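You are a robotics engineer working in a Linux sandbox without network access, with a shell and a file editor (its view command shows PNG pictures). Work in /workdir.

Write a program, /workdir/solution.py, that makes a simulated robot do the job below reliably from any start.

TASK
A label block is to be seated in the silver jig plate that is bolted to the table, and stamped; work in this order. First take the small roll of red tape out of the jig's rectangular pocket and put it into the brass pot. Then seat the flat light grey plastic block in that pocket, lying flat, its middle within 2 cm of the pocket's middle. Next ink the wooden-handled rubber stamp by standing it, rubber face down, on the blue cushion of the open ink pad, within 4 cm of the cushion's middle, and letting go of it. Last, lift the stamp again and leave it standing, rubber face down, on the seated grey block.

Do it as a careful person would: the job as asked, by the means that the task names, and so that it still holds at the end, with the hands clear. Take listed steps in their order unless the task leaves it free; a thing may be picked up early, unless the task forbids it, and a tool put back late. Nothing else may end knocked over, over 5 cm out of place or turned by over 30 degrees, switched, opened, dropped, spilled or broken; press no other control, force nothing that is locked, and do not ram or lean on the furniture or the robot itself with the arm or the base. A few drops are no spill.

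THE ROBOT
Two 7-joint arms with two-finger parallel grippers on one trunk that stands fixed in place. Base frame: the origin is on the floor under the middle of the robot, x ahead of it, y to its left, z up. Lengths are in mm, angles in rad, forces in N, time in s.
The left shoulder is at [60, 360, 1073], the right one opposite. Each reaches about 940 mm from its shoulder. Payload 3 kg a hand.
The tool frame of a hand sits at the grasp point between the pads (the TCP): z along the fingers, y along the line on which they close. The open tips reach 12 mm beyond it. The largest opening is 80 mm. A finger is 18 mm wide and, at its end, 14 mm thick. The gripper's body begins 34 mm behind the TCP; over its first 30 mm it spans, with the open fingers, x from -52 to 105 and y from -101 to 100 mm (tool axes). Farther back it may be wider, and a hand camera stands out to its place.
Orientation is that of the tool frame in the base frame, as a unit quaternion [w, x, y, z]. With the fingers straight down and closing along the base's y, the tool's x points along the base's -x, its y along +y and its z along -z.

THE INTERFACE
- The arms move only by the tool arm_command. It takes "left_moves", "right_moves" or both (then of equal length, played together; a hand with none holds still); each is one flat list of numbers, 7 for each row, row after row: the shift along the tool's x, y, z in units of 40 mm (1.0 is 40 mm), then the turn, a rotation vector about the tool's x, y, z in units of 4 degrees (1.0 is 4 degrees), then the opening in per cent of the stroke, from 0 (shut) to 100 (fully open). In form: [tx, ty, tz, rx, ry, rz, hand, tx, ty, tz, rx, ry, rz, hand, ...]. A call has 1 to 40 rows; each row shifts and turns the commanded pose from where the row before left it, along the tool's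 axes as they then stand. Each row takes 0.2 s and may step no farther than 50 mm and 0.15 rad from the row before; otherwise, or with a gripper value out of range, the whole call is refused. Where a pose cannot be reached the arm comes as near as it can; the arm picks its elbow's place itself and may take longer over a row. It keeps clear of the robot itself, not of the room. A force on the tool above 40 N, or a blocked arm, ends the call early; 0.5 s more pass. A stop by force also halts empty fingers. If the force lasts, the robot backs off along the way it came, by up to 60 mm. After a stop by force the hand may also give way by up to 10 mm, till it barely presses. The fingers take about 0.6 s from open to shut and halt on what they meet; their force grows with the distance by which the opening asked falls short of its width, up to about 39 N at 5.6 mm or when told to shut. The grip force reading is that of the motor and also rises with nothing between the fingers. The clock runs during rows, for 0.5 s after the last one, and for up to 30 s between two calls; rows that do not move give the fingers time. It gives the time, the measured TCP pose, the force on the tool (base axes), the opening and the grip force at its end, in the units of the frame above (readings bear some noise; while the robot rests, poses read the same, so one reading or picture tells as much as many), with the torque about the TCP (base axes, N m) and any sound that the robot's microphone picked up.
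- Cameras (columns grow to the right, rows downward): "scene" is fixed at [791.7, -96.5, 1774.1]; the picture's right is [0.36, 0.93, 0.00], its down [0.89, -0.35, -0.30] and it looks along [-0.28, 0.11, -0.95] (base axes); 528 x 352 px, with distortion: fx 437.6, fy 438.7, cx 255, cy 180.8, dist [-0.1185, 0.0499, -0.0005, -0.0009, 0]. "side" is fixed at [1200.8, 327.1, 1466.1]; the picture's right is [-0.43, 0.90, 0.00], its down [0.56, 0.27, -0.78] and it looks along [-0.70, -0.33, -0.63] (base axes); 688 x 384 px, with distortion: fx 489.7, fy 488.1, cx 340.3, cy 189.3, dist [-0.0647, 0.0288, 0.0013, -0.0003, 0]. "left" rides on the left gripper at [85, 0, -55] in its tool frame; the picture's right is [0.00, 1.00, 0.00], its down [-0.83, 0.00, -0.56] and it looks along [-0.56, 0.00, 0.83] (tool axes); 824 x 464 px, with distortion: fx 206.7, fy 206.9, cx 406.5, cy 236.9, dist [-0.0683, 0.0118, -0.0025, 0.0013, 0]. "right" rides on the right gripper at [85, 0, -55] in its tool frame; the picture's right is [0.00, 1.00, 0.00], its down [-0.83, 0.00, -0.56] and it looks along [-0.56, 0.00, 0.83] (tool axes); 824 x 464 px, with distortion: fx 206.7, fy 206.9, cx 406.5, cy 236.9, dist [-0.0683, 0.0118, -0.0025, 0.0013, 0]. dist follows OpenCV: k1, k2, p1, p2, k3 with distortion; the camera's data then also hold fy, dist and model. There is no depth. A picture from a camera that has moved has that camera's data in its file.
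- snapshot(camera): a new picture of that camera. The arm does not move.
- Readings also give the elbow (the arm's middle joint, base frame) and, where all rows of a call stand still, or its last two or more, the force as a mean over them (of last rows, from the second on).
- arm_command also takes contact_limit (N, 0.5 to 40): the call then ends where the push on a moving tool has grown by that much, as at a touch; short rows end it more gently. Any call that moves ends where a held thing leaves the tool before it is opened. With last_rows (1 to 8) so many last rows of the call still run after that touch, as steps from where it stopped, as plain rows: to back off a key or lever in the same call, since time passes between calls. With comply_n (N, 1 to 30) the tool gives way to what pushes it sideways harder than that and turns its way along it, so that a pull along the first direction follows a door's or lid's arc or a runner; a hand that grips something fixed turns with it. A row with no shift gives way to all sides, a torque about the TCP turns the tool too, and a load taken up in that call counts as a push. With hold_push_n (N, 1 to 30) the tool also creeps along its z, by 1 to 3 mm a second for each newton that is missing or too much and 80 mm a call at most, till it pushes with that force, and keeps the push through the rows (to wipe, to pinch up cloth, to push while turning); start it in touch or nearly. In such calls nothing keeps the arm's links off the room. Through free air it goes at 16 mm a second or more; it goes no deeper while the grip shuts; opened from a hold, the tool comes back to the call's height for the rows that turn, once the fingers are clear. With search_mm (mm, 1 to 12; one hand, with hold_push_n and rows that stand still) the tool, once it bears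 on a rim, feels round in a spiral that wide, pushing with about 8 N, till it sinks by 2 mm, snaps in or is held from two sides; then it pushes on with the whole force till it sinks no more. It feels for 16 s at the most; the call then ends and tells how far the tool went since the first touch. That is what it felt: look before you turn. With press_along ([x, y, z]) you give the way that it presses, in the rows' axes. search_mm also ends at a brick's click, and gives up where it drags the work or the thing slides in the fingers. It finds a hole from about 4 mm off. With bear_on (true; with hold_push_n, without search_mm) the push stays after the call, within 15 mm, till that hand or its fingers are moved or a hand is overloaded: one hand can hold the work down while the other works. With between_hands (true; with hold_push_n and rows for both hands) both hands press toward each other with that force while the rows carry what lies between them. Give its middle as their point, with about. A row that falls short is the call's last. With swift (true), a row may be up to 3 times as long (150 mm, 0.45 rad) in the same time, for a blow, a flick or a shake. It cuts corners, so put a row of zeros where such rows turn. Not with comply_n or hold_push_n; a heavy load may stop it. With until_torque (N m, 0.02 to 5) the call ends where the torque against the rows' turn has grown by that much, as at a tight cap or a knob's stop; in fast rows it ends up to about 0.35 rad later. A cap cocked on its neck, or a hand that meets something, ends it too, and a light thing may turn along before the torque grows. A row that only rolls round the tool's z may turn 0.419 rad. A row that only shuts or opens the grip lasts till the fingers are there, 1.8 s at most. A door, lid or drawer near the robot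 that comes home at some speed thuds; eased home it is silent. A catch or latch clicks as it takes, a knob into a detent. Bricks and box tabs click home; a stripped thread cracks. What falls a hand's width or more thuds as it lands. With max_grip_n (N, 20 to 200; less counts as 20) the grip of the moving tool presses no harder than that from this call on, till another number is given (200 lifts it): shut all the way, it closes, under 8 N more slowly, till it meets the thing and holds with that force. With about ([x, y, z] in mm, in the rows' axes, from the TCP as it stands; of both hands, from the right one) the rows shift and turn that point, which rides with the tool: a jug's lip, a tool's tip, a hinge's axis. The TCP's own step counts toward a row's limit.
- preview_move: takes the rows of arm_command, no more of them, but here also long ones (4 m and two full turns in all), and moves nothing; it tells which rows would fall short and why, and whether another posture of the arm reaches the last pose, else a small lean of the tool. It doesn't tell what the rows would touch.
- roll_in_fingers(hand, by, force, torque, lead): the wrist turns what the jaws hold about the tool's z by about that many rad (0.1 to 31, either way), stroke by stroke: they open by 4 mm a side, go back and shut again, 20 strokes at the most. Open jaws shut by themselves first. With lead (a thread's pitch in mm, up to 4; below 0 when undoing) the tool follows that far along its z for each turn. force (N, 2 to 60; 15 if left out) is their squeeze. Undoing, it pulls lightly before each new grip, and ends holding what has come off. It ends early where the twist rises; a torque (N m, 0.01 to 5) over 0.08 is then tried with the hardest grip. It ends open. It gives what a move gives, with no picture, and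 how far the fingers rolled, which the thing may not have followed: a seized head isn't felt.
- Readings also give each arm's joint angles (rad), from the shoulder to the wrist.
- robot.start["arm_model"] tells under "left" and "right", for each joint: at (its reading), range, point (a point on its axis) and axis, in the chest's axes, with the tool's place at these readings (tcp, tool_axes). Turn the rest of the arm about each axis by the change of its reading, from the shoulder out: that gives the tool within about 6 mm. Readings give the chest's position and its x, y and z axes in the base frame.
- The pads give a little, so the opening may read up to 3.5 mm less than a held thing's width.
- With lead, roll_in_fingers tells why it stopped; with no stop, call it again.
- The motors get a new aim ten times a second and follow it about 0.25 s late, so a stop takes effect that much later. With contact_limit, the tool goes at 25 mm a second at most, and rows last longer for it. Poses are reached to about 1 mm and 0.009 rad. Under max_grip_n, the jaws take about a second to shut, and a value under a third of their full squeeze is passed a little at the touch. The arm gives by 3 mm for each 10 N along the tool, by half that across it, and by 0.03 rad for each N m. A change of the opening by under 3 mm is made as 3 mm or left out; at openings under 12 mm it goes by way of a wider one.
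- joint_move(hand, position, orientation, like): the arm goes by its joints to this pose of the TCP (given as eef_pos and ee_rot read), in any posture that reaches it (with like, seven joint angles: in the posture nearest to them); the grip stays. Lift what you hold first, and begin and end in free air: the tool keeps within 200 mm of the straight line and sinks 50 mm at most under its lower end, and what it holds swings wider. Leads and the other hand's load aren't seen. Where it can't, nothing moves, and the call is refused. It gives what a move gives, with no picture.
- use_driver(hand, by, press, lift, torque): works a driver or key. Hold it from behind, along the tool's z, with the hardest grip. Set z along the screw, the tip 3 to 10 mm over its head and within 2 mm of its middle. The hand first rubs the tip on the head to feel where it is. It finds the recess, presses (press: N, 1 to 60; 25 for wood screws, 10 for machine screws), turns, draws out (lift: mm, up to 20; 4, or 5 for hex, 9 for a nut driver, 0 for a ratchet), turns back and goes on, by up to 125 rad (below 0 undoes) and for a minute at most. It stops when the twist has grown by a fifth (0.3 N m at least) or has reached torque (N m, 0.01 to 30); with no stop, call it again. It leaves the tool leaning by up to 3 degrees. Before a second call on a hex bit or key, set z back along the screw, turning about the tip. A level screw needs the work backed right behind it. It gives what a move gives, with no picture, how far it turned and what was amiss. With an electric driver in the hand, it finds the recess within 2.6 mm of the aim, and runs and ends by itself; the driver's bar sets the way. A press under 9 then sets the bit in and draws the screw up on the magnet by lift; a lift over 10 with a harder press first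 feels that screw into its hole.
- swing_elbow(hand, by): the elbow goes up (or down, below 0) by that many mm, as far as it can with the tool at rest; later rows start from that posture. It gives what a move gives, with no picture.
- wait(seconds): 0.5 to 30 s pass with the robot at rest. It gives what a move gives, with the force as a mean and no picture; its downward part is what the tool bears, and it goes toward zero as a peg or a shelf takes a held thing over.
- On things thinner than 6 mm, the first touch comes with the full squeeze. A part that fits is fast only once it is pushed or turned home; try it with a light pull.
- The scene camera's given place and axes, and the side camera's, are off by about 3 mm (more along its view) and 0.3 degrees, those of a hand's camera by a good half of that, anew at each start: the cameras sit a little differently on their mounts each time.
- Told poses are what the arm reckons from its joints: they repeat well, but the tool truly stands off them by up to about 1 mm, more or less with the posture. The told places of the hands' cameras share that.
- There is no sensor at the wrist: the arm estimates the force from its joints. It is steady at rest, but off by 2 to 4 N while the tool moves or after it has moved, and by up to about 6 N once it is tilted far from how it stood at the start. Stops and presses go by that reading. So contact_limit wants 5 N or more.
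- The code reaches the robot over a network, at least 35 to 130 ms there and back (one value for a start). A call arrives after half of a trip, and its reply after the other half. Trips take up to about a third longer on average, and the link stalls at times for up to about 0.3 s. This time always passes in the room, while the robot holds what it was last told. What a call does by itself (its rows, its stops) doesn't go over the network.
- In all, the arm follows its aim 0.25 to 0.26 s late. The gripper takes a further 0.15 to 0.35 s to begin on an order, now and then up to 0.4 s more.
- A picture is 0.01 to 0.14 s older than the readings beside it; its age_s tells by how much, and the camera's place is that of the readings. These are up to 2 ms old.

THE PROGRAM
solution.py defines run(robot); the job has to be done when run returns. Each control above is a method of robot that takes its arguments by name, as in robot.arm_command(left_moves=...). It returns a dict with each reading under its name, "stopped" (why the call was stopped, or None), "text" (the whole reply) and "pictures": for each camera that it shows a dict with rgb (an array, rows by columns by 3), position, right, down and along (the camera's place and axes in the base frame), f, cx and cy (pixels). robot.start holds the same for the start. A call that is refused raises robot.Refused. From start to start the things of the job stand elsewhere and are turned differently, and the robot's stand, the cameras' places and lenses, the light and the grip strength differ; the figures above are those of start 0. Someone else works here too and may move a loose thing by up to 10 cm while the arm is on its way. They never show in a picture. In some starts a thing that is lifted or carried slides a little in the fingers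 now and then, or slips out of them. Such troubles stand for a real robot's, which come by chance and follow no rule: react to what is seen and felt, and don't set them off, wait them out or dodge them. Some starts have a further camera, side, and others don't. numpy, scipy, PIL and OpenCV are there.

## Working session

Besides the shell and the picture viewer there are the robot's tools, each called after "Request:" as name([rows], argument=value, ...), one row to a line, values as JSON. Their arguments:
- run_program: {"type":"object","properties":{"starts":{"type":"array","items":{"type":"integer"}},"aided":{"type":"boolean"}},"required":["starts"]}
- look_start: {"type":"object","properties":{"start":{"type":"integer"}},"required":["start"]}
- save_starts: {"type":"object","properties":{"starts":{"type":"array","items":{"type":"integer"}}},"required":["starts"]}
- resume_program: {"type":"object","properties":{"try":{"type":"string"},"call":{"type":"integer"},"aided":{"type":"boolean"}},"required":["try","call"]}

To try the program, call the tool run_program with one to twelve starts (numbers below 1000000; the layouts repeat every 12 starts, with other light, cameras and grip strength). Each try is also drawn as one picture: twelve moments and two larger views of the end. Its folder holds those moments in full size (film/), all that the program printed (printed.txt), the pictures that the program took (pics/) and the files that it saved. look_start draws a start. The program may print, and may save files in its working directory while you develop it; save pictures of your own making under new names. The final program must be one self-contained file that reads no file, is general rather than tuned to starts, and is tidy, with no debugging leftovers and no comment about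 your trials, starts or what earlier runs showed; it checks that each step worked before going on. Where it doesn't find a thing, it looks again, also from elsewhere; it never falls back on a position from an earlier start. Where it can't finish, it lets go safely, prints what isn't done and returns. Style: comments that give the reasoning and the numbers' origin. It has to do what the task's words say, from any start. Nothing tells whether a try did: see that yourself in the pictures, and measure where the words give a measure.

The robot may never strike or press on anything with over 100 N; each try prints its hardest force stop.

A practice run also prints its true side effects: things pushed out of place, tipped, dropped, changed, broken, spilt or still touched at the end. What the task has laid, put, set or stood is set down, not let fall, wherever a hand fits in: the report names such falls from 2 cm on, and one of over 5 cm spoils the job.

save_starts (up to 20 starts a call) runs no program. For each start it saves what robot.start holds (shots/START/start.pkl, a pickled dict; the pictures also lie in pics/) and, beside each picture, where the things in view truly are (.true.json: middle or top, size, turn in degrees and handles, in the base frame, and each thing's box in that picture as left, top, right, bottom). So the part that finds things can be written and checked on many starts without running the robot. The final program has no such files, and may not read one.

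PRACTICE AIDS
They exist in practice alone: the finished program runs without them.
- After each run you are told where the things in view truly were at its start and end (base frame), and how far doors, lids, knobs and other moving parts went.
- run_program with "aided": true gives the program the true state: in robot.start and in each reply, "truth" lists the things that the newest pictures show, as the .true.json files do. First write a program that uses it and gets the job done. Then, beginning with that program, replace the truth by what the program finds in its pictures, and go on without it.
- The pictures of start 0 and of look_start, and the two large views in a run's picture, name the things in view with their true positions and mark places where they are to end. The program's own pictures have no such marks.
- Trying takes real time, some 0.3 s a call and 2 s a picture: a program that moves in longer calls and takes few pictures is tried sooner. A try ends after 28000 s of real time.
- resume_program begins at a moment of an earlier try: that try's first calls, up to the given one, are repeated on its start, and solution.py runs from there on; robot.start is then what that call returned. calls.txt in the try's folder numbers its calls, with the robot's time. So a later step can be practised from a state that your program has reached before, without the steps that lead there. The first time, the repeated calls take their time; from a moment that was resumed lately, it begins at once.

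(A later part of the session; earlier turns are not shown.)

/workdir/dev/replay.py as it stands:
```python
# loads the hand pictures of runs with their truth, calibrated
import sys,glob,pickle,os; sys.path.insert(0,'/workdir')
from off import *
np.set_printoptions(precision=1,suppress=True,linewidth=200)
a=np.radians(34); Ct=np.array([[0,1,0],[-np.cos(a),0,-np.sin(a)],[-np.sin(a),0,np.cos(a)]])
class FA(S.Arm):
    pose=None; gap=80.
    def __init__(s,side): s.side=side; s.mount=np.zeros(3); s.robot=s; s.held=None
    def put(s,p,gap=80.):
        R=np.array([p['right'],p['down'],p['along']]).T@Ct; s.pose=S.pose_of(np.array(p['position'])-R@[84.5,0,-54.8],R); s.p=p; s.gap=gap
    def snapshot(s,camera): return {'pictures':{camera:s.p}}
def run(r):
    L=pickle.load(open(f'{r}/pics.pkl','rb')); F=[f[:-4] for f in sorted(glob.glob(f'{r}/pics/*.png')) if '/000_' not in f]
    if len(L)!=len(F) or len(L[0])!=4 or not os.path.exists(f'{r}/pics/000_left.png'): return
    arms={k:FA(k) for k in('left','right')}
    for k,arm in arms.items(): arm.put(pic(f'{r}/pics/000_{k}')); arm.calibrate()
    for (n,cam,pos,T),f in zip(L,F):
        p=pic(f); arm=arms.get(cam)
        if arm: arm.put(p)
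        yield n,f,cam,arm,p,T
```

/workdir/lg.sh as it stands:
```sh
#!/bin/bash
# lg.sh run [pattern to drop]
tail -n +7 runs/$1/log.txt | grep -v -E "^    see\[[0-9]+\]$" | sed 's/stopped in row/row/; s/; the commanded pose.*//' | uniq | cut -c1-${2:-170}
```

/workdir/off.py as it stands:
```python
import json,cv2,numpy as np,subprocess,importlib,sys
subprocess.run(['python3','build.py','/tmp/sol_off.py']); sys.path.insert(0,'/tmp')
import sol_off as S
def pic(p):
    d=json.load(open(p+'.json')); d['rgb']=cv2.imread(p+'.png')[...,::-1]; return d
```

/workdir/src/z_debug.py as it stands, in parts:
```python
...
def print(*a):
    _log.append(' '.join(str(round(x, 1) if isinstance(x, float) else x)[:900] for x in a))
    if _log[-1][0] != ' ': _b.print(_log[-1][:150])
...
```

Request:
run_program(starts=[14,19,24,25,26,27,28,29,30,31,32,33], aided=true)

```text
start 14: the program ran to its end; ended at 283 s after 165 calls; force stops 0; side effects: none; picture: runs/025_start14/film.png
truly, at the start (base frame, mm): insulating tape middle [667.0, -285.0, 799.0], turned 95.0 degrees; brass oil pot middle [808.0, -105.0, 820.0], turned -163.0 degrees; plastic test coupon middle [619.0, 90.0, 786.0], turned -90.0 degrees; pocket of the coupon jig top [660.0, -300.0, 790.0], turned -90.0 degrees; rubber stamp middle [754.0, 98.0, 819.0], turned -101.0 degrees; ink pad top [687.0, 263.0, 794.0], turned 67.0 degrees; ink pad middle [653.0, 277.0, 788.0], turned 67.0 degrees; spindle tool middle [899.0, 273.0, 849.0], turned 43.0 degrees; spindle shaft middle [878.0, 500.0, 854.0], turned to 0.0 degrees (shut 0.0, open 360.0); drill bit collet middle [878.0, 543.0, 854.0], turned 88.0 degrees; green start button middle [590.0, -685.0, 873.0], slid to -0.0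 (shut 0.0, open 5.0)
truly, at the end (base frame, mm): insulating tape middle [809.0, -105.0, 814.0], turned 180.0 degrees; brass oil pot middle [807.0, -105.0, 820.0], turned -164.0 degrees; plastic test coupon middle [662.0, -301.0, 796.0], turned -90.0 degrees; pocket of the coupon jig top [660.0, -300.0, 790.0], turned -90.0 degrees; rubber stamp middle [664.0, -300.0, 841.0], turned 100.0 degrees; ink pad top [687.0, 263.0, 794.0], turned 67.0 degrees; green start button middle [590.0, -685.0, 873.0], slid to -0.0 (shut 0.0, open 5.0); red stop button middle [590.0, -750.0, 873.0], slid to -0.0 (shut 0.0, open 5.0); vacuum valve lever middle [595.0, -878.0, 889.0], turned to 0.0 degrees (shut 0.0, open 90.0)
truly, parts that move: spindle shaft turns from 0 (shut) to 360 (open) degrees: 0 at the start, 0 to 0 on the way, 0 at the end; green start button slides from 0 (shut) to 5 (open) mm: -0 at the start, -0 to -0 on the way, -0 at the end; red stop button slides from 0 (shut) to 5 (open) mm: -0 at the start, -0 to -0 on the way, -0 at the end; vacuum valve lever turns from 0 (shut) to 90 (open) degrees: 0 at the start, 0 to 0 on the way, 0 at the end; speed dial turns from 0 (shut) to 270 (open) degrees: 90 at the start, 90 to 90 on the way, 90 at the end
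A setback: the stamp slipped out of the fingers.
All done.
END t 283.1 calls 165 cpu 35

start 19: the program ran to its end; ended at 224 s after 140 calls; force stops 0; side effects: none; picture: runs/025_start19/film.png
truly, at the start (base frame, mm): insulating tape middle [708.0, -319.0, 799.0], turned 152.0 degrees; brass oil pot middle [778.0, 60.0, 820.0], turned 51.0 degrees; plastic test coupon middle [639.0, -114.0, 786.0], turned -90.0 degrees; pocket of the coupon jig top [710.0, -300.0, 790.0], turned -90.0 degrees; rubber stamp middle [737.0, -61.0, 819.0], turned -109.0 degrees; ink pad top [709.0, 192.0, 794.0], turned -20.0 degrees; ink pad middle [721.0, 226.0, 788.0], turned -20.0 degrees; spindle tool middle [949.0, 273.0, 849.0], turned 43.0 degrees
truly, at the end (base frame, mm): insulating tape middle [771.0, 58.0, 814.0], turned -153.0 degrees; brass oil pot middle [774.0, 59.0, 820.0], turned 48.0 degrees; plastic test coupon middle [712.0, -300.0, 796.0], turned -90.0 degrees; pocket of the coupon jig top [710.0, -300.0, 790.0], turned -90.0 degrees; rubber stamp middle [710.0, -299.0, 841.0], turned 86.0 degrees; ink pad top [709.0, 192.0, 794.0], turned -20.0 degrees; green start button middle [640.0, -685.0, 873.0], slid to -0.0 (shut 0.0, open 5.0); red stop button middle [640.0, -750.0, 873.0], slid to -0.0 (shut 0.0, open 5.0)
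truly, parts that move: green start button slides from 0 (shut) to 5 (open) mm: -0 at the start, -0 to -0 on the way, -0 at the end; red stop button slides from 0 (shut) to 5 (open) mm: -0 at the start, -0 to -0 on the way, -0 at the end; speed dial turns from 0 (shut) to 270 (open) degrees: 90 at the start, 90 to 90 on the way, 90 at the end; spindle shaft turns from 0 (shut) to 360 (open) degrees: 0 at the start, 0 to 0 on the way, 0 at the end
All done.
END t 223.7 calls 140 cpu 30

start 24: the program ran to its end; ended at 266 s after 160 calls; force stops 0; side effects: none; picture: runs/025_start24/film.png
truly, at the start (base frame, mm): insulating tape middle [656.0, -194.0, 799.0], turned 28.0 degrees; brass oil pot middle [682.0, 135.0, 820.0], turned 138.0 degrees; plastic test coupon middle [630.0, -14.0, 786.0], turned -90.0 degrees; pocket of the coupon jig top [660.0, -200.0, 790.0], turned -90.0 degrees; rubber stamp middle [802.0, 83.0, 819.0], turned -7.0 degrees; ink pad top [635.0, 288.0, 794.0], turned 38.0 degrees; ink pad middle [612.0, 317.0, 788.0], turned 38.0 degrees
truly, at the end (base frame, mm): insulating tape middle [678.0, 133.0, 814.0], turned 30.0 degrees; brass oil pot middle [681.0, 134.0, 820.0], turned 139.0 degrees; plastic test coupon middle [662.0, -200.0, 796.0], turned -90.0 degrees; pocket of the coupon jig top [660.0, -200.0, 790.0], turned -90.0 degrees; rubber stamp middle [660.0, -204.0, 841.0], turned 81.0 degrees; ink pad top [635.0, 288.0, 794.0], turned 38.0 degrees; red stop button middle [590.0, -650.0, 873.0], slid to -0.0 (shut 0.0, open 5.0); green start button middle [590.0, -585.0, 873.0], slid to -0.0 (shut 0.0, open 5.0); vacuum valve lever middle [595.0, -778.0, 889.0], turned to 0.0 degrees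 (shut 0.0, open 90.0)
truly, parts that move: red stop button slides from 0 (shut) to 5 (open) mm: -0 at the start, -0 to -0 on the way, -0 at the end; green start button slides from 0 (shut) to 5 (open) mm: -0 at the start, -0 to -0 on the way, -0 at the end; vacuum valve lever turns from 0 (shut) to 90 (open) degrees: 0 at the start, 0 to 0 on the way, 0 at the end; speed dial turns from 0 (shut) to 270 (open) degrees: 90 at the start, 90 to 90 on the way, 90 at the end
A setback: the tape slipped out of the fingers.
All done.
END t 266.0 calls 160 cpu 37

start 25: the program ran to its end; ended at 392 s after 228 calls; force stops 0; side effects: none; picture: runs/025_start25/film.png
truly, at the start (base frame, mm): insulating tape middle [664.0, -252.0, 799.0], turned -23.0 degrees; brass oil pot middle [814.0, 12.0, 820.0], turned -179.0 degrees; plastic test coupon middle [586.0, 109.0, 786.0], turned -90.0 degrees; pocket of the coupon jig top [660.0, -250.0, 790.0], turned -90.0 degrees; rubber stamp middle [737.0, 157.0, 819.0], turned -64.0 degrees; ink pad top [620.0, 313.0, 794.0], turned -172.0 degrees; ink pad middle [625.0, 277.0, 788.0], turned -172.0 degrees
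truly, at the end (base frame, mm): insulating tape middle [809.0, 8.0, 815.0], turned -151.0 degrees; brass oil pot middle [811.0, 10.0, 820.0], turned -179.0 degrees; plastic test coupon middle [661.0, -250.0, 796.0], turned -89.0 degrees; pocket of the coupon jig top [660.0, -250.0, 790.0], turned -90.0 degrees; rubber stamp middle [660.0, -251.0, 841.0], turned -91.0 degrees; ink pad top [620.0, 313.0, 794.0], turned -172.0 degrees; green start button middle [590.0, -635.0, 873.0], slid to -0.0 (shut 0.0, open 5.0); red stop button middle [590.0, -700.0, 873.0], slid to -0.0 (shut 0.0, open 5.0); vacuum valve lever middle [595.0, -828.0, 889.0], turned to 0.0 degrees (shut 0.0, open 90.0)
truly, parts that move: green start button slides from 0 (shut) to 5 (open) mm: -0 at the start, -0 to -0 on the way, -0 at the end; red stop button slides from 0 (shut) to 5 (open) mm: -0 at the start, -0 to -0 on the way, -0 at the end; vacuum valve lever turns from 0 (shut) to 90 (open) degrees: 0 at the start, 0 to 0 on the way, 0 at the end; speed dial turns from 0 (shut) to 270 (open) degrees: 90 at the start, 90 to 90 on the way, 90 at the end; spindle shaft turns from 0 (shut) to 360 (open) degrees: 0 at the start, 0 to 0 on the way, 0 at the end
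A setback: the tape slipped out of the fingers.
A setback: the tape slipped out of the fingers.
A setback: the block slipped out of the fingers.
A setback: the fingers did not meet the block.
All done.
END t 391.7 calls 228 cpu 54

start 26: the program ran to its end; ended at 228 s after 144 calls; force stops 0; side effects: none; picture: runs/025_start26/film.png
truly, at the start (base frame, mm): insulating tape middle [667.0, -285.0, 799.0], turned 95.0 degrees; brass oil pot middle [808.0, -105.0, 820.0], turned -163.0 degrees; plastic test coupon middle [619.0, 90.0, 786.0], turned -90.0 degrees; pocket of the coupon jig top [660.0, -300.0, 790.0], turned -90.0 degrees; rubber stamp middle [754.0, 98.0, 819.0], turned -101.0 degrees; ink pad top [687.0, 263.0, 794.0], turned 67.0 degrees; ink pad middle [653.0, 277.0, 788.0], turned 67.0 degrees; spindle tool middle [899.0, 273.0, 849.0], turned 43.0 degrees
truly, at the end (base frame, mm): insulating tape middle [807.0, -108.0, 814.0], turned 45.0 degrees; brass oil pot middle [808.0, -106.0, 820.0], turned -163.0 degrees; plastic test coupon middle [662.0, -302.0, 796.0], turned -90.0 degrees; pocket of the coupon jig top [660.0, -300.0, 790.0], turned -90.0 degrees; rubber stamp middle [661.0, -302.0, 841.0], turned -94.0 degrees; ink pad top [687.0, 263.0, 794.0], turned 67.0 degrees; green start button middle [590.0, -685.0, 873.0], slid to -0.0 (shut 0.0, open 5.0); red stop button middle [590.0, -750.0, 873.0], slid to -0.0 (shut 0.0, open 5.0); vacuum valve lever middle [595.0, -878.0, 889.0], turned to 0.0 degrees (shut 0.0, open 90.0)
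truly, parts that move: green start button slides from 0 (shut) to 5 (open) mm: -0 at the start, -0 to -0 on the way, -0 at the end; red stop button slides from 0 (shut) to 5 (open) mm: -0 at the start, -0 to -0 on the way, -0 at the end; vacuum valve lever turns from 0 (shut) to 90 (open) degrees: 0 at the start, 0 to 0 on the way, 0 at the end; speed dial turns from 0 (shut) to 270 (open) degrees: 90 at the start, 90 to 90 on the way, 90 at the end; spindle shaft turns from 0 (shut) to 360 (open) degrees: 0 at the start, 0 to 0 on the way, 0 at the end
All done.
END t 228.4 calls 144 cpu 31

start 27: the program ran to its end; ended at 234 s after 142 calls; force stops 0; side effects: none; picture: runs/025_start27/film.png
truly, at the start (base frame, mm): insulating tape middle [609.0, -232.0, 799.0], turned -128.0 degrees; brass oil pot middle [665.0, 80.0, 820.0], turned -81.0 degrees; plastic test coupon middle [575.0, -56.0, 786.0], turned -90.0 degrees; pocket of the coupon jig top [610.0, -250.0, 790.0], turned -90.0 degrees; rubber stamp middle [773.0, 39.0, 819.0], turned -108.0 degrees; ink pad top [517.0, 211.0, 794.0], turned -87.0 degrees; ink pad middle [553.0, 213.0, 788.0], turned -87.0 degrees; spindle tool middle [849.0, 323.0, 849.0], turned 43.0 degrees; green start button middle [540.0, -635.0, 873.0], slid to -0.0 (shut 0.0, open 5.0)
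truly, at the end (base frame, mm): insulating tape middle [666.0, 79.0, 815.0], turned -150.0 degrees; brass oil pot middle [665.0, 80.0, 820.0], turned -80.0 degrees; plastic test coupon middle [612.0, -249.0, 796.0], turned -90.0 degrees; pocket of the coupon jig top [610.0, -250.0, 790.0], turned -90.0 degrees; rubber stamp middle [610.0, -250.0, 841.0], turned -91.0 degrees; ink pad top [517.0, 211.0, 794.0], turned -87.0 degrees; green start button middle [540.0, -635.0, 873.0], slid to -0.0 (shut 0.0, open 5.0); red stop button middle [540.0, -700.0, 873.0], slid to -0.0 (shut 0.0, open 5.0); vacuum valve lever middle [545.0, -828.0, 889.0], turned to 0.0 degrees (shut 0.0, open 90.0); speed dial middle [670.0, -670.0, 874.0], turned to 90.0 degrees (shut 0.0, open 270.0)
truly, parts that move: green start button slides from 0 (shut) to 5 (open) mm: -0 at the start, -0 to -0 on the way, -0 at the end; red stop button slides from 0 (shut) to 5 (open) mm: -0 at the start, -0 to -0 on the way, -0 at the end; vacuum valve lever turns from 0 (shut) to 90 (open) degrees: 0 at the start, 0 to 0 on the way, 0 at the end; speed dial turns from 0 (shut) to 270 (open) degrees: 90 at the start, 90 to 90 on the way, 90 at the end
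All done.
END t 234.3 calls 142 cpu 32

start 28: the program ran to its end; ended at 301 s after 177 calls; force stops 0; side effects: none; picture: runs/025_start28/film.png
truly, at the start (base frame, mm): insulating tape middle [702.0, -225.0, 799.0], turned 136.0 degrees; brass oil pot middle [745.0, 197.0, 820.0], turned 11.0 degrees; plastic test coupon middle [668.0, 33.0, 786.0], turned -90.0 degrees; pocket of the coupon jig top [710.0, -200.0, 790.0], turned -90.0 degrees; rubber stamp middle [887.0, -9.0, 819.0], turned 52.0 degrees; ink pad top [712.0, 307.0, 794.0], turned 9.0 degrees; ink pad middle [706.0, 343.0, 788.0], turned 9.0 degrees; green start button middle [640.0, -585.0, 873.0], slid to -0.0 (shut 0.0, open 5.0)
truly, at the end (base frame, mm): insulating tape middle [745.0, 194.0, 814.0], turned 75.0 degrees; brass oil pot middle [745.0, 197.0, 820.0], turned 11.0 degrees; plastic test coupon middle [712.0, -199.0, 796.0], turned -90.0 degrees; pocket of the coupon jig top [710.0, -200.0, 790.0], turned -90.0 degrees; rubber stamp middle [707.0, -201.0, 841.0], turned 75.0 degrees; ink pad top [712.0, 307.0, 794.0], turned 9.0 degrees; red stop button middle [640.0, -650.0, 873.0], slid to -0.0 (shut 0.0, open 5.0); green start button middle [640.0, -585.0, 873.0], slid to -0.0 (shut 0.0, open 5.0); vacuum valve lever middle [645.0, -778.0, 889.0], turned to 0.0 degrees (shut 0.0, open 90.0)
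truly, parts that move: green start button slides from 0 (shut) to 5 (open) mm: -0 at the start, -0 to -0 on the way, -0 at the end; red stop button slides from 0 (shut) to 5 (open) mm: -0 at the start, -0 to -0 on the way, -0 at the end; vacuum valve lever turns from 0 (shut) to 90 (open) degrees: 0 at the start, 0 to 0 on the way, 0 at the end; speed dial turns from 0 (shut) to 270 (open) degrees: 90 at the start, 90 to 90 on the way, 90 at the end; spindle shaft turns from 0 (shut) to 360 (open) degrees: 0 at the start, 0 to 0 on the way, 0 at the end
A setback: things do not stay where they are.
All done.
END t 300.5 calls 177 cpu 43

start 29: the program ran to its end; ended at 242 s after 141 calls; force stops 0; side effects: none; picture: runs/025_start29/film.png
truly, at the start (base frame, mm): insulating tape middle [256.0, -609.0, 799.0], turned 52.0 degrees; brass oil pot middle [531.0, -472.0, 820.0], turned -46.0 degrees; plastic test coupon middle [353.0, -408.0, 786.0], turned -135.0 degrees; pocket of the coupon jig top [255.0, -608.0, 790.0], turned -135.0 degrees; rubber stamp middle [612.0, -522.0, 819.0], turned -61.0 degrees; ink pad top [560.0, -189.0, 794.0], turned -159.0 degrees; green start button middle [-67.0, -831.0, 873.0], slid to -0.0 (shut 0.0, open 5.0); speed dial middle [0.0, -948.0, 874.0], turned to 90.0 degrees (shut 0.0, open 270.0); red stop button middle [-113.0, -877.0, 873.0], slid to -0.0 (shut 0.0, open 5.0); vacuum pump switch middle [-99.0, -1047.0, 877.0], turned to 0.0 degrees (shut 0.0, open 90.0); vacuum valve lever middle [-200.0, -971.0, 889.0], turned to 0.0 degrees (shut 0.0, open 90.0); spindle plug middle [68.0, -823.0, 700.0], turned 135.0 degrees; ink pad middle [573.0, -223.0, 788.0], turned -159.0 degrees
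truly, at the end (base frame, mm): insulating tape middle [530.0, -472.0, 815.0], turned 0.0 degrees; brass oil pot middle [532.0, -472.0, 820.0], turned -46.0 degrees; plastic test coupon middle [252.0, -608.0, 796.0], turned 45.0 degrees; pocket of the coupon jig top [255.0, -608.0, 790.0], turned -135.0 degrees; rubber stamp middle [255.0, -610.0, 841.0], turned -133.0 degrees; ink pad top [560.0, -189.0, 794.0], turned -159.0 degrees; green start button middle [-67.0, -831.0, 873.0], slid to -0.0 (shut 0.0, open 5.0); speed dial middle [0.0, -948.0, 874.0], turned to 90.0 degrees (shut 0.0, open 270.0); red stop button middle [-113.0, -877.0, 873.0], slid to -0.0 (shut 0.0, open 5.0); vacuum pump switch middle [-99.0, -1047.0, 877.0], turned to 0.0 degrees (shut 0.0, open 90.0); vacuum valve lever middle [-200.0, -971.0, 889.0], turned to 0.0 degrees (shut 0.0, open 90.0)
truly, parts that move: green start button slides from 0 (shut) to 5 (open) mm: -0 at the start, -0 to -0 on the way, -0 at the end; speed dial turns from 0 (shut) to 270 (open) degrees: 90 at the start, 90 to 90 on the way, 90 at the end; red stop button slides from 0 (shut) to 5 (open) mm: -0 at the start, -0 to -0 on the way, -0 at the end; vacuum pump switch turns from 0 (shut) to 90 (open) degrees: 0 at the start, 0 to 0 on the way, 0 at the end; vacuum valve lever turns from 0 (shut) to 90 (open) degrees: 0 at the start, 0 to 0 on the way, 0 at the end; spindle shaft turns from 0 (shut) to 360 (open) degrees: 0 at the start, 0 to 0 on the way, 0 at the end
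All done.
END t 241.7 calls 141 cpu 33

start 30: the program ran to its end; ended at 238 s after 138 calls; force stops 0; side effects: none; picture: runs/025_start30/film.png
truly, at the start (base frame, mm): insulating tape middle [611.0, -208.0, 799.0], turned 176.0 degrees; brass oil pot middle [626.0, 147.0, 820.0], turned -98.0 degrees; plastic test coupon middle [567.0, -52.0, 786.0], turned -90.0 degrees; pocket of the coupon jig top [610.0, -200.0, 790.0], turned -90.0 degrees; rubber stamp middle [829.0, 102.0, 819.0], turned 112.0 degrees; ink pad top [671.0, 446.0, 794.0], turned 30.0 degrees; ink pad middle [653.0, 477.0, 788.0], turned 30.0 degrees; spindle tool middle [849.0, 373.0, 849.0], turned 43.0 degrees
truly, at the end (base frame, mm): insulating tape middle [623.0, 148.0, 815.0], turned 120.0 degrees; brass oil pot middle [625.0, 146.0, 820.0], turned -98.0 degrees; plastic test coupon middle [612.0, -201.0, 796.0], turned -90.0 degrees; pocket of the coupon jig top [610.0, -200.0, 790.0], turned -90.0 degrees; rubber stamp middle [611.0, -201.0, 841.0], turned 88.0 degrees; ink pad top [671.0, 446.0, 794.0], turned 30.0 degrees; red stop button middle [540.0, -650.0, 873.0], slid to -0.0 (shut 0.0, open 5.0); green start button middle [540.0, -585.0, 873.0], slid to -0.0 (shut 0.0, open 5.0); vacuum valve lever middle [545.0, -778.0, 889.0], turned to 0.0 degrees (shut 0.0, open 90.0); speed dial middle [670.0, -620.0, 874.0], turned to 90.0 degrees (shut 0.0, open 270.0); vacuum pump switch middle [670.0, -760.0, 877.0], turned to 0.0 degrees (shut 0.0, open 90.0)
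truly, parts that move: red stop button slides from 0 (shut) to 5 (open) mm: -0 at the start, -0 to -0 on the way, -0 at the end; green start button slides from 0 (shut) to 5 (open) mm: -0 at the start, -0 to -0 on the way, -0 at the end; vacuum valve lever turns from 0 (shut) to 90 (open) degrees: 0 at the start, 0 to 0 on the way, 0 at the end; speed dial turns from 0 (shut) to 270 (open) degrees: 90 at the start, 90 to 90 on the way, 90 at the end; vacuum pump switch turns from 0 (shut) to 90 (open) degrees: 0 at the start, 0 to 0 on the way, 0 at the end; spindle shaft turns from 0 (shut) to 360 (open) degrees: 0 at the start, 0 to 0 on the way, 0 at the end
All done.
END t 237.9 calls 138 cpu 31

start 31: the program ran to its end; ended at 263 s after 152 calls; force stops 0; side effects: none; picture: runs/025_start31/film.png
truly, at the start (base frame, mm): insulating tape middle [708.0, -319.0, 799.0], turned 152.0 degrees; brass oil pot middle [778.0, 60.0, 820.0], turned 51.0 degrees; plastic test coupon middle [639.0, -114.0, 786.0], turned -90.0 degrees; pocket of the coupon jig top [710.0, -300.0, 790.0], turned -90.0 degrees; rubber stamp middle [737.0, -61.0, 819.0], turned -109.0 degrees; ink pad top [709.0, 192.0, 794.0], turned -20.0 degrees; ink pad middle [721.0, 226.0, 788.0], turned -20.0 degrees; spindle tool middle [949.0, 273.0, 849.0], turned 43.0 degrees
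truly, at the end (base frame, mm): insulating tape middle [779.0, 58.0, 815.0], turned -120.0 degrees; brass oil pot middle [778.0, 60.0, 820.0], turned 51.0 degrees; plastic test coupon middle [712.0, -300.0, 796.0], turned -90.0 degrees; pocket of the coupon jig top [710.0, -300.0, 790.0], turned -90.0 degrees; rubber stamp middle [709.0, -299.0, 841.0], turned 85.0 degrees; ink pad top [709.0, 192.0, 794.0], turned -20.0 degrees; green start button middle [640.0, -685.0, 873.0], slid to -0.0 (shut 0.0, open 5.0); red stop button middle [640.0, -750.0, 873.0], slid to -0.0 (shut 0.0, open 5.0)
truly, parts that move: green start button slides from 0 (shut) to 5 (open) mm: -0 at the start, -0 to -0 on the way, -0 at the end; red stop button slides from 0 (shut) to 5 (open) mm: -0 at the start, -0 to -0 on the way, -0 at the end; speed dial turns from 0 (shut) to 270 (open) degrees: 90 at the start, 90 to 90 on the way, 90 at the end; spindle shaft turns from 0 (shut) to 360 (open) degrees: 0 at the start, 0 to 0 on the way, 0 at the end
All done.
END t 262.5 calls 152 cpu 33

start 32: the program ran to its end; ended at 310 s after 186 calls; force stops 0; side effects: none; picture: runs/025_start32/film.png
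truly, at the start (base frame, mm): insulating tape middle [648.0, -246.0, 799.0], turned 135.0 degrees; brass oil pot middle [670.0, 100.0, 820.0], turned -90.0 degrees; plastic test coupon middle [597.0, -47.0, 786.0], turned -90.0 degrees; pocket of the coupon jig top [660.0, -250.0, 790.0], turned -90.0 degrees; rubber stamp middle [854.0, 10.0, 819.0], turned 4.0 degrees; ink pad top [696.0, 220.0, 794.0], turned 30.0 degrees; ink pad middle [678.0, 251.0, 788.0], turned 30.0 degrees; spindle tool middle [899.0, 323.0, 849.0], turned 43.0 degrees; green start button middle [590.0, -635.0, 873.0], slid to -0.0 (shut 0.0, open 5.0)
truly, at the end (base frame, mm): insulating tape middle [673.0, 102.0, 815.0], turned 31.0 degrees; brass oil pot middle [671.0, 101.0, 820.0], turned -90.0 degrees; plastic test coupon middle [662.0, -250.0, 796.0], turned -90.0 degrees; pocket of the coupon jig top [660.0, -250.0, 790.0], turned -90.0 degrees; rubber stamp middle [661.0, -250.0, 841.0], turned 82.0 degrees; ink pad top [696.0, 220.0, 794.0], turned 30.0 degrees; green start button middle [590.0, -635.0, 873.0], slid to -0.0 (shut 0.0, open 5.0); red stop button middle [590.0, -700.0, 873.0], slid to -0.0 (shut 0.0, open 5.0); vacuum valve lever middle [595.0, -828.0, 889.0], turned to 0.0 degrees (shut 0.0, open 90.0)
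truly, parts that move: green start button slides from 0 (shut) to 5 (open) mm: -0 at the start, -0 to -0 on the way, -0 at the end; red stop button slides from 0 (shut) to 5 (open) mm: -0 at the start, -0 to -0 on the way, -0 at the end; vacuum valve lever turns from 0 (shut) to 90 (open) degrees: 0 at the start, 0 to 0 on the way, 0 at the end; speed dial turns from 0 (shut) to 270 (open) degrees: 90 at the start, 90 to 90 on the way, 90 at the end
A setback: the tape slipped out of the fingers.
A setback: no hand can take the tape on.
All done.
END t 309.6 calls 186 cpu 47

start 33: the program ran to its end; ended at 272 s after 153 calls; force stops 0; side effects: none; picture: runs/025_start33/film.png
truly, at the start (base frame, mm): insulating tape middle [670.0, -281.0, 799.0], turned -109.0 degrees; brass oil pot middle [715.0, 131.0, 820.0], turned -9.0 degrees; plastic test coupon middle [597.0, 117.0, 786.0], turned -90.0 degrees; pocket of the coupon jig top [660.0, -250.0, 790.0], turned -90.0 degrees; rubber stamp middle [742.0, -82.0, 819.0], turned 130.0 degrees; ink pad top [662.0, 274.0, 794.0], turned -57.0 degrees; ink pad middle [692.0, 294.0, 788.0], turned -57.0 degrees
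truly, at the end (base frame, mm): insulating tape middle [718.0, 132.0, 814.0], turned 31.0 degrees; brass oil pot middle [715.0, 130.0, 820.0], turned -9.0 degrees; plastic test coupon middle [662.0, -249.0, 796.0], turned -90.0 degrees; pocket of the coupon jig top [660.0, -250.0, 790.0], turned -90.0 degrees; rubber stamp middle [662.0, -252.0, 841.0], turned 87.0 degrees; ink pad top [662.0, 274.0, 794.0], turned -57.0 degrees; green start button middle [590.0, -635.0, 873.0], slid to -0.0 (shut 0.0, open 5.0); red stop button middle [590.0, -700.0, 873.0], slid to -0.0 (shut 0.0, open 5.0); vacuum valve lever middle [595.0, -828.0, 889.0], turned to 0.0 degrees (shut 0.0, open 90.0)
truly, parts that move: green start button slides from 0 (shut) to 5 (open) mm: -0 at the start, -0 to -0 on the way, -0 at the end; red stop button slides from 0 (shut) to 5 (open) mm: -0 at the start, -0 to -0 on the way, -0 at the end; vacuum valve lever turns from 0 (shut) to 90 (open) degrees: 0 at the start, 0 to 0 on the way, 0 at the end; speed dial turns from 0 (shut) to 270 (open) degrees: 90 at the start, 90 to 90 on the way, 90 at the end; spindle shaft turns from 0 (shut) to 360 (open) degrees: 0 at the start, 0 to 0 on the way, 0 at the end
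All done.
END t 271.8 calls 153 cpu 35
```

```bash
cd /workdir; ./lg.sh 025_start25 150 | head -120
```

```text
    see[12] | pad e[ 3.5 -8.8] -1.7d ±14 | jig e[ 3.2 -8.2] 0.0d ±15 | block e[ 3.5 -8.5] 0.1d ±14 | pot e[ 4.  -9.3] ±14 | tape e[  3.6 -10. ] ±15 | 
  > survey [12] t=12
    see[13] | pad e[ 3.8 -9.2] -0.4d ±14 | block e[ 3.5 -8.4] -0.0d ±14 | pot e[ 3.4 -8.4] ±14
  > transfer [13] t=12 tape pot
    see[16] | tape e[-0.6 -0.1] ±5
  > pick [17] t=26 right [ 660.5 -251.4  811.4  -15.    30.     0. ]
  > set_down [21] t=33 right
      true tape [700. -75. 835.] yaw 61 tilt 90  [24]
    hold tape moved [1.9 0.  1.7] -0.4d err [ 1.5 -0.5  1.8] tilt 90 true 90
    touch [26] short by [ 0.5 -0.5  7.4]
      true tape [699. -72. 811.] yaw 60 tilt 90  [29]
    see[29] | tape e[ 3.8 -0.9] ±5 LYING
  > transfer [29] t=46 tape pot
    see[32] | tape e[ 0.3 -1.8] ±5 LYING
  > pick [33] t=53 right [699.3 -73.8 837.   60.2   0.    0. ]
  > set_down [37] t=60 right
      STOP 39 row 5 (right hand): the held thing left the tool
A setback: the tape slipped out of the fingers.
  > survey [41] t=64
      true tape [787. -90. 789.] yaw 122 tilt 0  [44]
    see[44] | tape e[  5.1 -10.4] ±14 | stamp e[ 3.6 -7.8] 0.7d ±14
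  > transfer [44] t=72 tape pot
    see[47] | tape e[ 1.1 -2.3] ±6
  > pick [48] t=82 right [788.1 -95.3 801.4  90.   30.    0. ]
  > set_down [52] t=90 right
      true tape [700. -75. 835.] yaw -119 tilt 90  [55]
    hold tape  err [0.3 0.  1.1] tilt 90 true 90
    touch [57] short by [ 0.1 -0.5  7.4]
      true tape [701. -73. 811.] yaw -120 tilt 90  [60]
    see[60] | tape e[ 3. -1.] ±5 LYING
  > transfer [60] t=100 tape pot
    see[63] | tape e[ 0.2 -1.9] ±5 LYING
  > pick [64] t=107 right [701.2 -74.9 837.   60.4   0.    0. ]
      STOP 68 row 2 (right hand): the held thing left the tool
A setback: the tape slipped out of the fingers.
  > survey [70] t=118
      true tape [739.  -8. 811.] yaw -120 tilt 90  [73]
    see[73] | block e[ 3.6 -8.4] 0.0d ±14 | tape e[ 5.4 -9.6] ±14 LYING
  > transfer [73] t=124 tape pot
    see[76] | tape e[-0.4 -1.9] ±6 LYING
  > pick [77] t=136 right [735.3 -15.8 836.1  60.7  15.    0. ]
  > set_down [81] t=144 right
      true tape [818.   5. 905.] yaw 30 tilt 90  [84]
    hold tape  err [-0.5 -1.   1.9] tilt 90 true 90
    see[84] | pot e[ 0.1 -0.9] ±6
    touch [86] short by [1.  1.1 8.4]
      true tape [809.   8. 815.] yaw -151 tilt 90  [89]
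      true pot [811.  10. 820.] yaw -179 tilt 0  [89]
    see[89] | tape e[5.1 3.1] ±6 LYING
    see[92] | jig e[-0.4 -0.8] 0.4d ±6
    see[95] | block e[-1.1  0.3] 0.1d ±6
  > press [95] t=166 [562.7 109.3 780. ] 90.0
    see[98] | block e[-0.9 -0.6] -0.3d ±5
    touch [102] short by [-0.2  0.6  5.1]
    rub dz 0.1 by [-22.2   0.3   0.1]
      true block [565. 109. 786.] yaw -90 tilt 0  [107]
    see[107] | block e[-0.9  0. ] 0.2d ±6
  > scoop [107] t=182 right -1
      hop right off 1
  > lay [118] t=204 right [ 650.7 -250.9  845.9   90.4    0.    45. ]
      STOP 120 row 8 (right hand): the held thing left the tool
A setback: the block slipped out of the fingers.
  > survey [122] t=209
      true block [645.  -2. 786.] yaw -90 tilt 0  [125]
  > settle_block [125] t=216
    on jig [1. 1.] -1.5 err [  13.6 -247.8]
  > press [128] t=223 [ 659.6 -250.8  790. ] -89.6
A setback: the fingers did not meet the block.
  > survey [137] t=235
    see[140] | pad e[ 4.3 -9.2] 0.5d ±14 | block e[ 2.9 -8.3] 0.3d ±14
    see[143] | block e[-1.3  0.6] 0.2d ±6
  > press [143] t=250 [562.2  -1.7 780. ] 90.2
    see[146] | block e[-1.2  0.5] 0.2d ±5
    touch [150] short by [ 0.7 -0.1  5.3]
    rub dz 0.3 by [-82.3  -0.1   0. ]
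      true block [563.  -2. 786.] yaw -90 tilt 0  [155]
    see[155] | block e[-1.2 -0. ] 0.2d ±6
  > scoop [155] t=267 right -1
      hop right off 5
  > lay [166] t=288 right [ 650.7 -250.9  845.9   90.4    0.    45. ]
    touch [169] short by [0.  0.3 6.7]
  > settle_block [176] t=302
      hop right off 2
      true block [ 661. -250.  796.] yaw -89 tilt 0  [181]
    on jig [-0.9 -3. ] 1.5 err [ 1.6 -1.7]
  > press [181] t=310 [ 659.6 -250.8  790. ] 90.4
    touch [188] short by [-0.3 -0.5  5.4]
  > transfer [189] t=322 stamp pad
    see[194] | stamp e[ 0.1 -0.9] 3.5d ±6
  > pick [195] t=336 left [737.1 156.1 840.    0.   15.    0. ]
  > set_down [199] t=343 left
      true stamp [622. 303. 859.] yaw -4 tilt 0  [202]
    hold stamp  err [ 1.4  0.1 -0.6] tilt 0 true 0
    see[202] | pad e[-1.  -6.3] 0.2d ±5
    touch [204] short by [0.6 0.3 5.1]
      true stamp [619. 307. 833.] yaw -5 tilt 0  [207]
    see[207] | stamp e[ 1.3 -1.9] 2.1d ±6
  > transfer [207] t=352 stamp block
    see[210] | stamp e[ 0.6 -1.7] 2.4d ±5
  > pick [211] t=360 left [619.6 305.3 854.   45.   30.    0. ]
  > set_down [215] t=367 left
      true stamp [ 659. -250.  869.] yaw -92 tilt 0  [218]
    hold stamp  err [-0.2 -0.5 -0.4] tilt 1 true 0
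    touch [220] short by [ 0.3 -0.8  5.4]
      true stamp [ 660. -251.  841.] yaw -91 tilt 0  [223]
    see[223] | stamp e[-0.9 -0.1] 2.7d ±5
  > survey [225] t=383
All done.
END t 391.7 calls 228 cpu 54
```

```bash
cd /workdir; ./lg.sh 025_start28 150 | grep -B22 -A12 "A setback"; echo ------; ./lg.sh 025_start32 150 | head -50
```

```text
  > scoop [72] t=124 right -1
      hop right off 7
  > lay [85] t=152 right [ 700.1 -201.6  845.9   89.8    0.    45. ]
    touch [88] short by [-0.3  0.8  5.7]
  > settle_block [95] t=166
      true block [ 712. -200.  796.] yaw -90 tilt 0  [98]
    on jig [ 1.1 -3. ] 1.5 err [-0.  -0.5]
  > press [98] t=168 [ 709.  -201.6  790. ] 89.8
    touch [105] short by [0.4 0.  5.7]
  > transfer [106] t=181 stamp pad
    see[109] MISSING ['stamp']
    see[110] MISSING ['stamp']
    see[112] | stamp e[0.9 0.4] -1.4d ±6
    see[115] MISSING ['stamp']
    see[116] MISSING ['stamp']
    see[118] | stamp e[1.7 1.1] 0.3d ±6
    see[121] MISSING ['stamp']
    see[122] MISSING ['stamp']
    see[124] | stamp e[1.4 0.9] -1.7d ±6
    see[127] MISSING ['stamp']
    see[128] MISSING ['stamp']
    see[130] | stamp e[1.4 0.6] -1.2d ±6
A setback: things do not stay where they are.
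  > survey [132] t=206
  > transfer [135] t=214 stamp pad
    see[138] | stamp e[0.3 0.7] -1.4d ±5
    see[143] | stamp e[-2.2  0.2] -2.2d ±5
  > pick [144] t=245 left [884.8  -8.8 840.  -15.   45.    0. ]
  > set_down [148] t=252 left
      true stamp [711. 302. 857.] yaw 11 tilt 0  [151]
    hold stamp  err [-1.5  2.   0.4] tilt 0 true 0
    see[151] | pad e[-2.8  2.7] 0.0d ±5
    touch [153] short by [-0.4  0.2  6.1]
      true stamp [710. 308. 833.] yaw 10 tilt 0  [156]
    see[156] | stamp e[-0.3 -1.6] -0.6d ±5
------
    see[12] | pad e[ 2.  -4.6] 1.2d ±13 | jig e[ 4.8 -5.8] 0.4d ±14 | block e[ 3.7 -6. ] 0.3d ±13 | pot e[ 3.2 -5.1] ±13 | tape e[ 5.5 -7.6] ±14 | sta
  > survey [12] t=12
  > transfer [13] t=12 tape pot
      hop right off 6
    see[18] | tape e[ 1.4 -0.4] ±5
  > pick [19] t=28 right [ 647.3 -244.3  811.4  -45.    30.     0. ]
  > set_down [23] t=35 right
      true tape [700. -25. 836.] yaw 95 tilt 90  [26]
    hold tape  err [-0.3  0.5 -1.1] tilt 90 true 90
    touch [28] short by [0.5 1.  4.9]
      true tape [697. -26. 811.] yaw -150 tilt 90  [31]
    see[31] | tape e[0.2 1.9] ±5 LYING
  > transfer [31] t=45 tape pot
    see[34] | tape e[-0.2  0.3] ±5 LYING
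  > pick [35] t=52 right [691.  -29.  836.1  29.7  15.    0. ]
      STOP 39 row 2 (right hand): the held thing left the tool
A setback: the tape slipped out of the fingers.
  > survey [41] t=63
      true tape [690. -32. 810.] yaw -151 tilt 90  [44]
    see[44] | pot e[ 3.3 -4.8] ±13
  > transfer [44] t=70 tape pot
    see[47] | tape e[-1.9 -0.6] ±5 LYING
    see[50] | tape e[-4.1 -2.6] ±6 LYING
  > pick [51] t=84 left [674.5 -40.7 833.5  28.1  30.    0. ]
  > set_down [55] t=92 left
      true tape [676.  96. 904.] yaw 28 tilt 91  [58]
    hold tape  err [-2.7 -1.4  3.6] tilt 90 true 91
    see[58] | pot e[ 0.  -0.7] ±7
    touch [60] short by [0.5 0.4 8.6]
      true tape [673. 102. 815.] yaw 31 tilt 90  [63]
    see[63] | tape e[-3.  -2.7] ±6 LYING
    see[68] | jig e[0.5 0.4] 0.2d ±6
    see[71] | block e[-0.1  0.1] 0.1d ±6
  > press [71] t=123 [563.7 -46.9 780. ] 90.0
    see[74] | block e[-1.8  0.5] -0.2d ±5
    touch [78] short by [ 0.3 -0.9  5.2]
    rub dz 0.2 by [-31.8   0.5   0.2]
      true block [576. -93. 786.] yaw -88 tilt 0  [83]
    see[83] | block e[-1.1  1.1] 0.3d ±6
    see[86] | block e[-1.1  1.1] -0.1d ±6
  > press [86] t=145 [562.7 -91.9 780. ] 90.0
    see[89] | block e[-0.8  1.4] 0.1d ±5
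    touch [93] short by [0.2 0.2 5.3]
    rub dz 0.3 by [-12.7  -0.8  -2.3]
      true block [566. -93. 786.] yaw -90 tilt 0  [98]
    see[98] | block e[-1.2  0.5] 0.0d ±6
  > scoop [98] t=160 right -1
  > lay [107] t=175 right [ 651.7 -249.7  845.9   90.2    0.    45. ]
    touch [110] short by [-0.3  0.1  6. ]
  > settle_block [117] t=189
```

```bash
cd /workdir; ./lg.sh 025_start32 150 | tail -n +50; ls runs/025_start28/pics | head -60; cat dev/t_stamp.py
```

```text
  > settle_block [117] t=189
      hop right off 1
      true block [ 662. -250.  796.] yaw -90 tilt 0  [122]
    on jig [-1. -0.] 1.5 err [-1.4 -0.6]
  > press [122] t=197 [ 660.5 -249.6  790. ] 90.2
    touch [129] short by [ 0.5 -0.5  5.3]
  > transfer [130] t=209 stamp pad
    see[133] | stamp e[-0.4 -0.3] -0.2d ±5
  > pick [134] t=214 right [853.6   9.7 840.   15.   45.    0. ]
  > set_down [138] t=222 right
      true stamp [694. 225. 859.] yaw 34 tilt 5  [141]
    hold stamp  err [ 0.  -1.   0.6] tilt 0 true 5
    see[141] | pad e[-2.8 -3.5] 0.4d ±5 | pot e[ 95.9 -31.1] ±8
    touch [143] short by [ 0.4 -0.   7.6]
      true stamp [687. 227. 833.] yaw 33 tilt 0  [146]
    see[146] | stamp e[1.4 2.7] 0.2d ±5
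  > transfer [146] t=232 tape pot
      hop right off 0
    see[153] | pot e[-0.2 -0.4] ±6 | tape e[-2.2 -1.4] ±5 LYING
A setback: no hand can take the tape on.
  > survey [155] t=250
  > transfer [158] t=257 stamp block
    see[161] | stamp e[-0.   0.9] -5.2d ±6
      hop left off 4
    see[166] | stamp e[0.6 0.1] -3.1d ±5
  > pick [167] t=278 left [687.6 227.1 854.  -60.   45.    0. ]
  > set_down [171] t=286 left
      true stamp [ 659. -251.  868.] yaw 82 tilt 0  [174]
    hold stamp  err [ 0.3  0.6 -0.3] tilt 0 true 0
    touch [176] short by [ 0.6 -0.9  6.1]
      true stamp [ 661. -250.  841.] yaw 82 tilt 0  [179]
    see[179] | stamp e[ 0.3 -0.5] -2.9d ±5
  > survey [181] t=301
      hop left off 0
All done.
END t 309.6 calls 186 cpu 47
000_left.json
000_left.png
000_right.json
000_right.png
000_scene.json
000_scene.png
000_side.json
000_side.png
001_scene.json
001_scene.png
003_right.json
003_right.png
008_left.json
008_left.png
012_scene.json
012_scene.png
013_right.json
013_right.png
014_left.json
014_left.png
015_scene.json
015_scene.png
019_right.json
019_right.png
025_right.json
025_right.png
036_right.json
036_right.png
042_right.json
042_right.png
052_left.json
052_left.png
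061_left.json
061_left.png
068_left.json
068_left.png
072_left.json
072_left.png
075_left.json
075_left.png
079_left.json
079_left.png
090_left.json
090_left.png
121_right.json
121_right.png
125_right.json
125_right.png
134_right.json
134_right.png
135_scene.json
135_scene.png
137_right.json
137_right.png
140_right.json
140_right.png
141_scene.json
141_scene.png
143_right.json
143_right.png
import sys; sys.path.insert(0,'/workdir/dev')
from replay import *; import data
def bench(r):
    lay=int(r.split('start')[1])%12; b=S.Bench(); b.find_top(S.View(pic(f'{r}/pics/000_scene'))); T=data.truth_of(lay)
    for n,k in(('pad','cushion'),('jig','jig'),('block','block'),('pot','pot')): b.things[n]=S.Thing(n,(*T[k][:2],780),S.turn('z',T[k][3]),5)
    return b
def view(cam,arm,p):
    return arm.view() if arm else S.View(p)
if __name__=='__main__':
  out=[]
  for r,ns in(('runs/022_start19',(108,111)),('runs/022_start20',(152,153))):
    b=bench(r); b.things['block']=S.Thing('block',b.things['jig'].at+10*S.UP,b.things['jig'].axes)
    for n,f,cam,arm,p,T in run(r):
        if n in ns:
            v=view(cam,arm,p); im=np.repeat(v.light[...,None],3,2).astype(np.uint8)//2
            for i,m in enumerate(S.patches(v,'stamp')): im[m]=[(0,0,255),(0,255,0),(255,0,0),(0,255,255),(255,0,255),(255,255,0)][i%6]
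            th=b.find_coloured(v,'stamp',0.3)
            if th is not None:
                print(n,th.at,th.upright); c,_=cv2.findContours(v.outline(th.parts()).astype(np.uint8),0,1); cv2.drawContours(im,c,-1,(255,255,255),1)
            out.append(cv2.resize(im,(884,524)))
  cv2.imwrite('/tmp/a.png',np.vstack([np.hstack(out[:2]),np.hstack(out[2:])]))
```

```bash
cd /workdir; cat dev/replay.py; cat > dev/t_two.py <<'E'
import sys; sys.path.insert(0,'/workdir/dev')
from t_stamp import *
out=[]
for r,ns in(('runs/025_start32',(141,)),('runs/025_start28',(109,))):
    for n,f,cam,arm,p,T in run(r):
        if n in ns: print(f); out.append(np.asarray(p['rgb']))
cv2.imwrite('/tmp/a.png',np.vstack(out)[...,::-1])
E
python3 dev/t_two.py
```

```text
# loads the hand pictures of runs with their truth, calibrated
import sys,glob,pickle,os; sys.path.insert(0,'/workdir')
from off import *
np.set_printoptions(precision=1,suppress=True,linewidth=200)
a=np.radians(34); Ct=np.array([[0,1,0],[-np.cos(a),0,-np.sin(a)],[-np.sin(a),0,np.cos(a)]])
class FA(S.Arm):
    pose=None; gap=80.
    def __init__(s,side): s.side=side; s.mount=np.zeros(3); s.robot=s; s.held=None
    def put(s,p,gap=80.):
        R=np.array([p['right'],p['down'],p['along']]).T@Ct; s.pose=S.pose_of(np.array(p['position'])-R@[84.5,0,-54.8],R); s.p=p; s.gap=gap
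    def snapshot(s,camera): return {'pictures':{camera:s.p}}
def run(r):
    L=pickle.load(open(f'{r}/pics.pkl','rb')); F=[f[:-4] for f in sorted(glob.glob(f'{r}/pics/*.png')) if '/000_' not in f]
    if len(L)!=len(F) or len(L[0])!=4 or not os.path.exists(f'{r}/pics/000_left.png'): return
    arms={k:FA(k) for k in('left','right')}
    for k,arm in arms.items(): arm.put(pic(f'{r}/pics/000_{k}')); arm.calibrate()
    for (n,cam,pos,T),f in zip(L,F):
        p=pic(f); arm=arms.get(cam)
        if arm: arm.put(p)
        yield n,f,cam,arm,p,T
runs/025_start32/pics/169_right
runs/025_start28/pics/134_right
```

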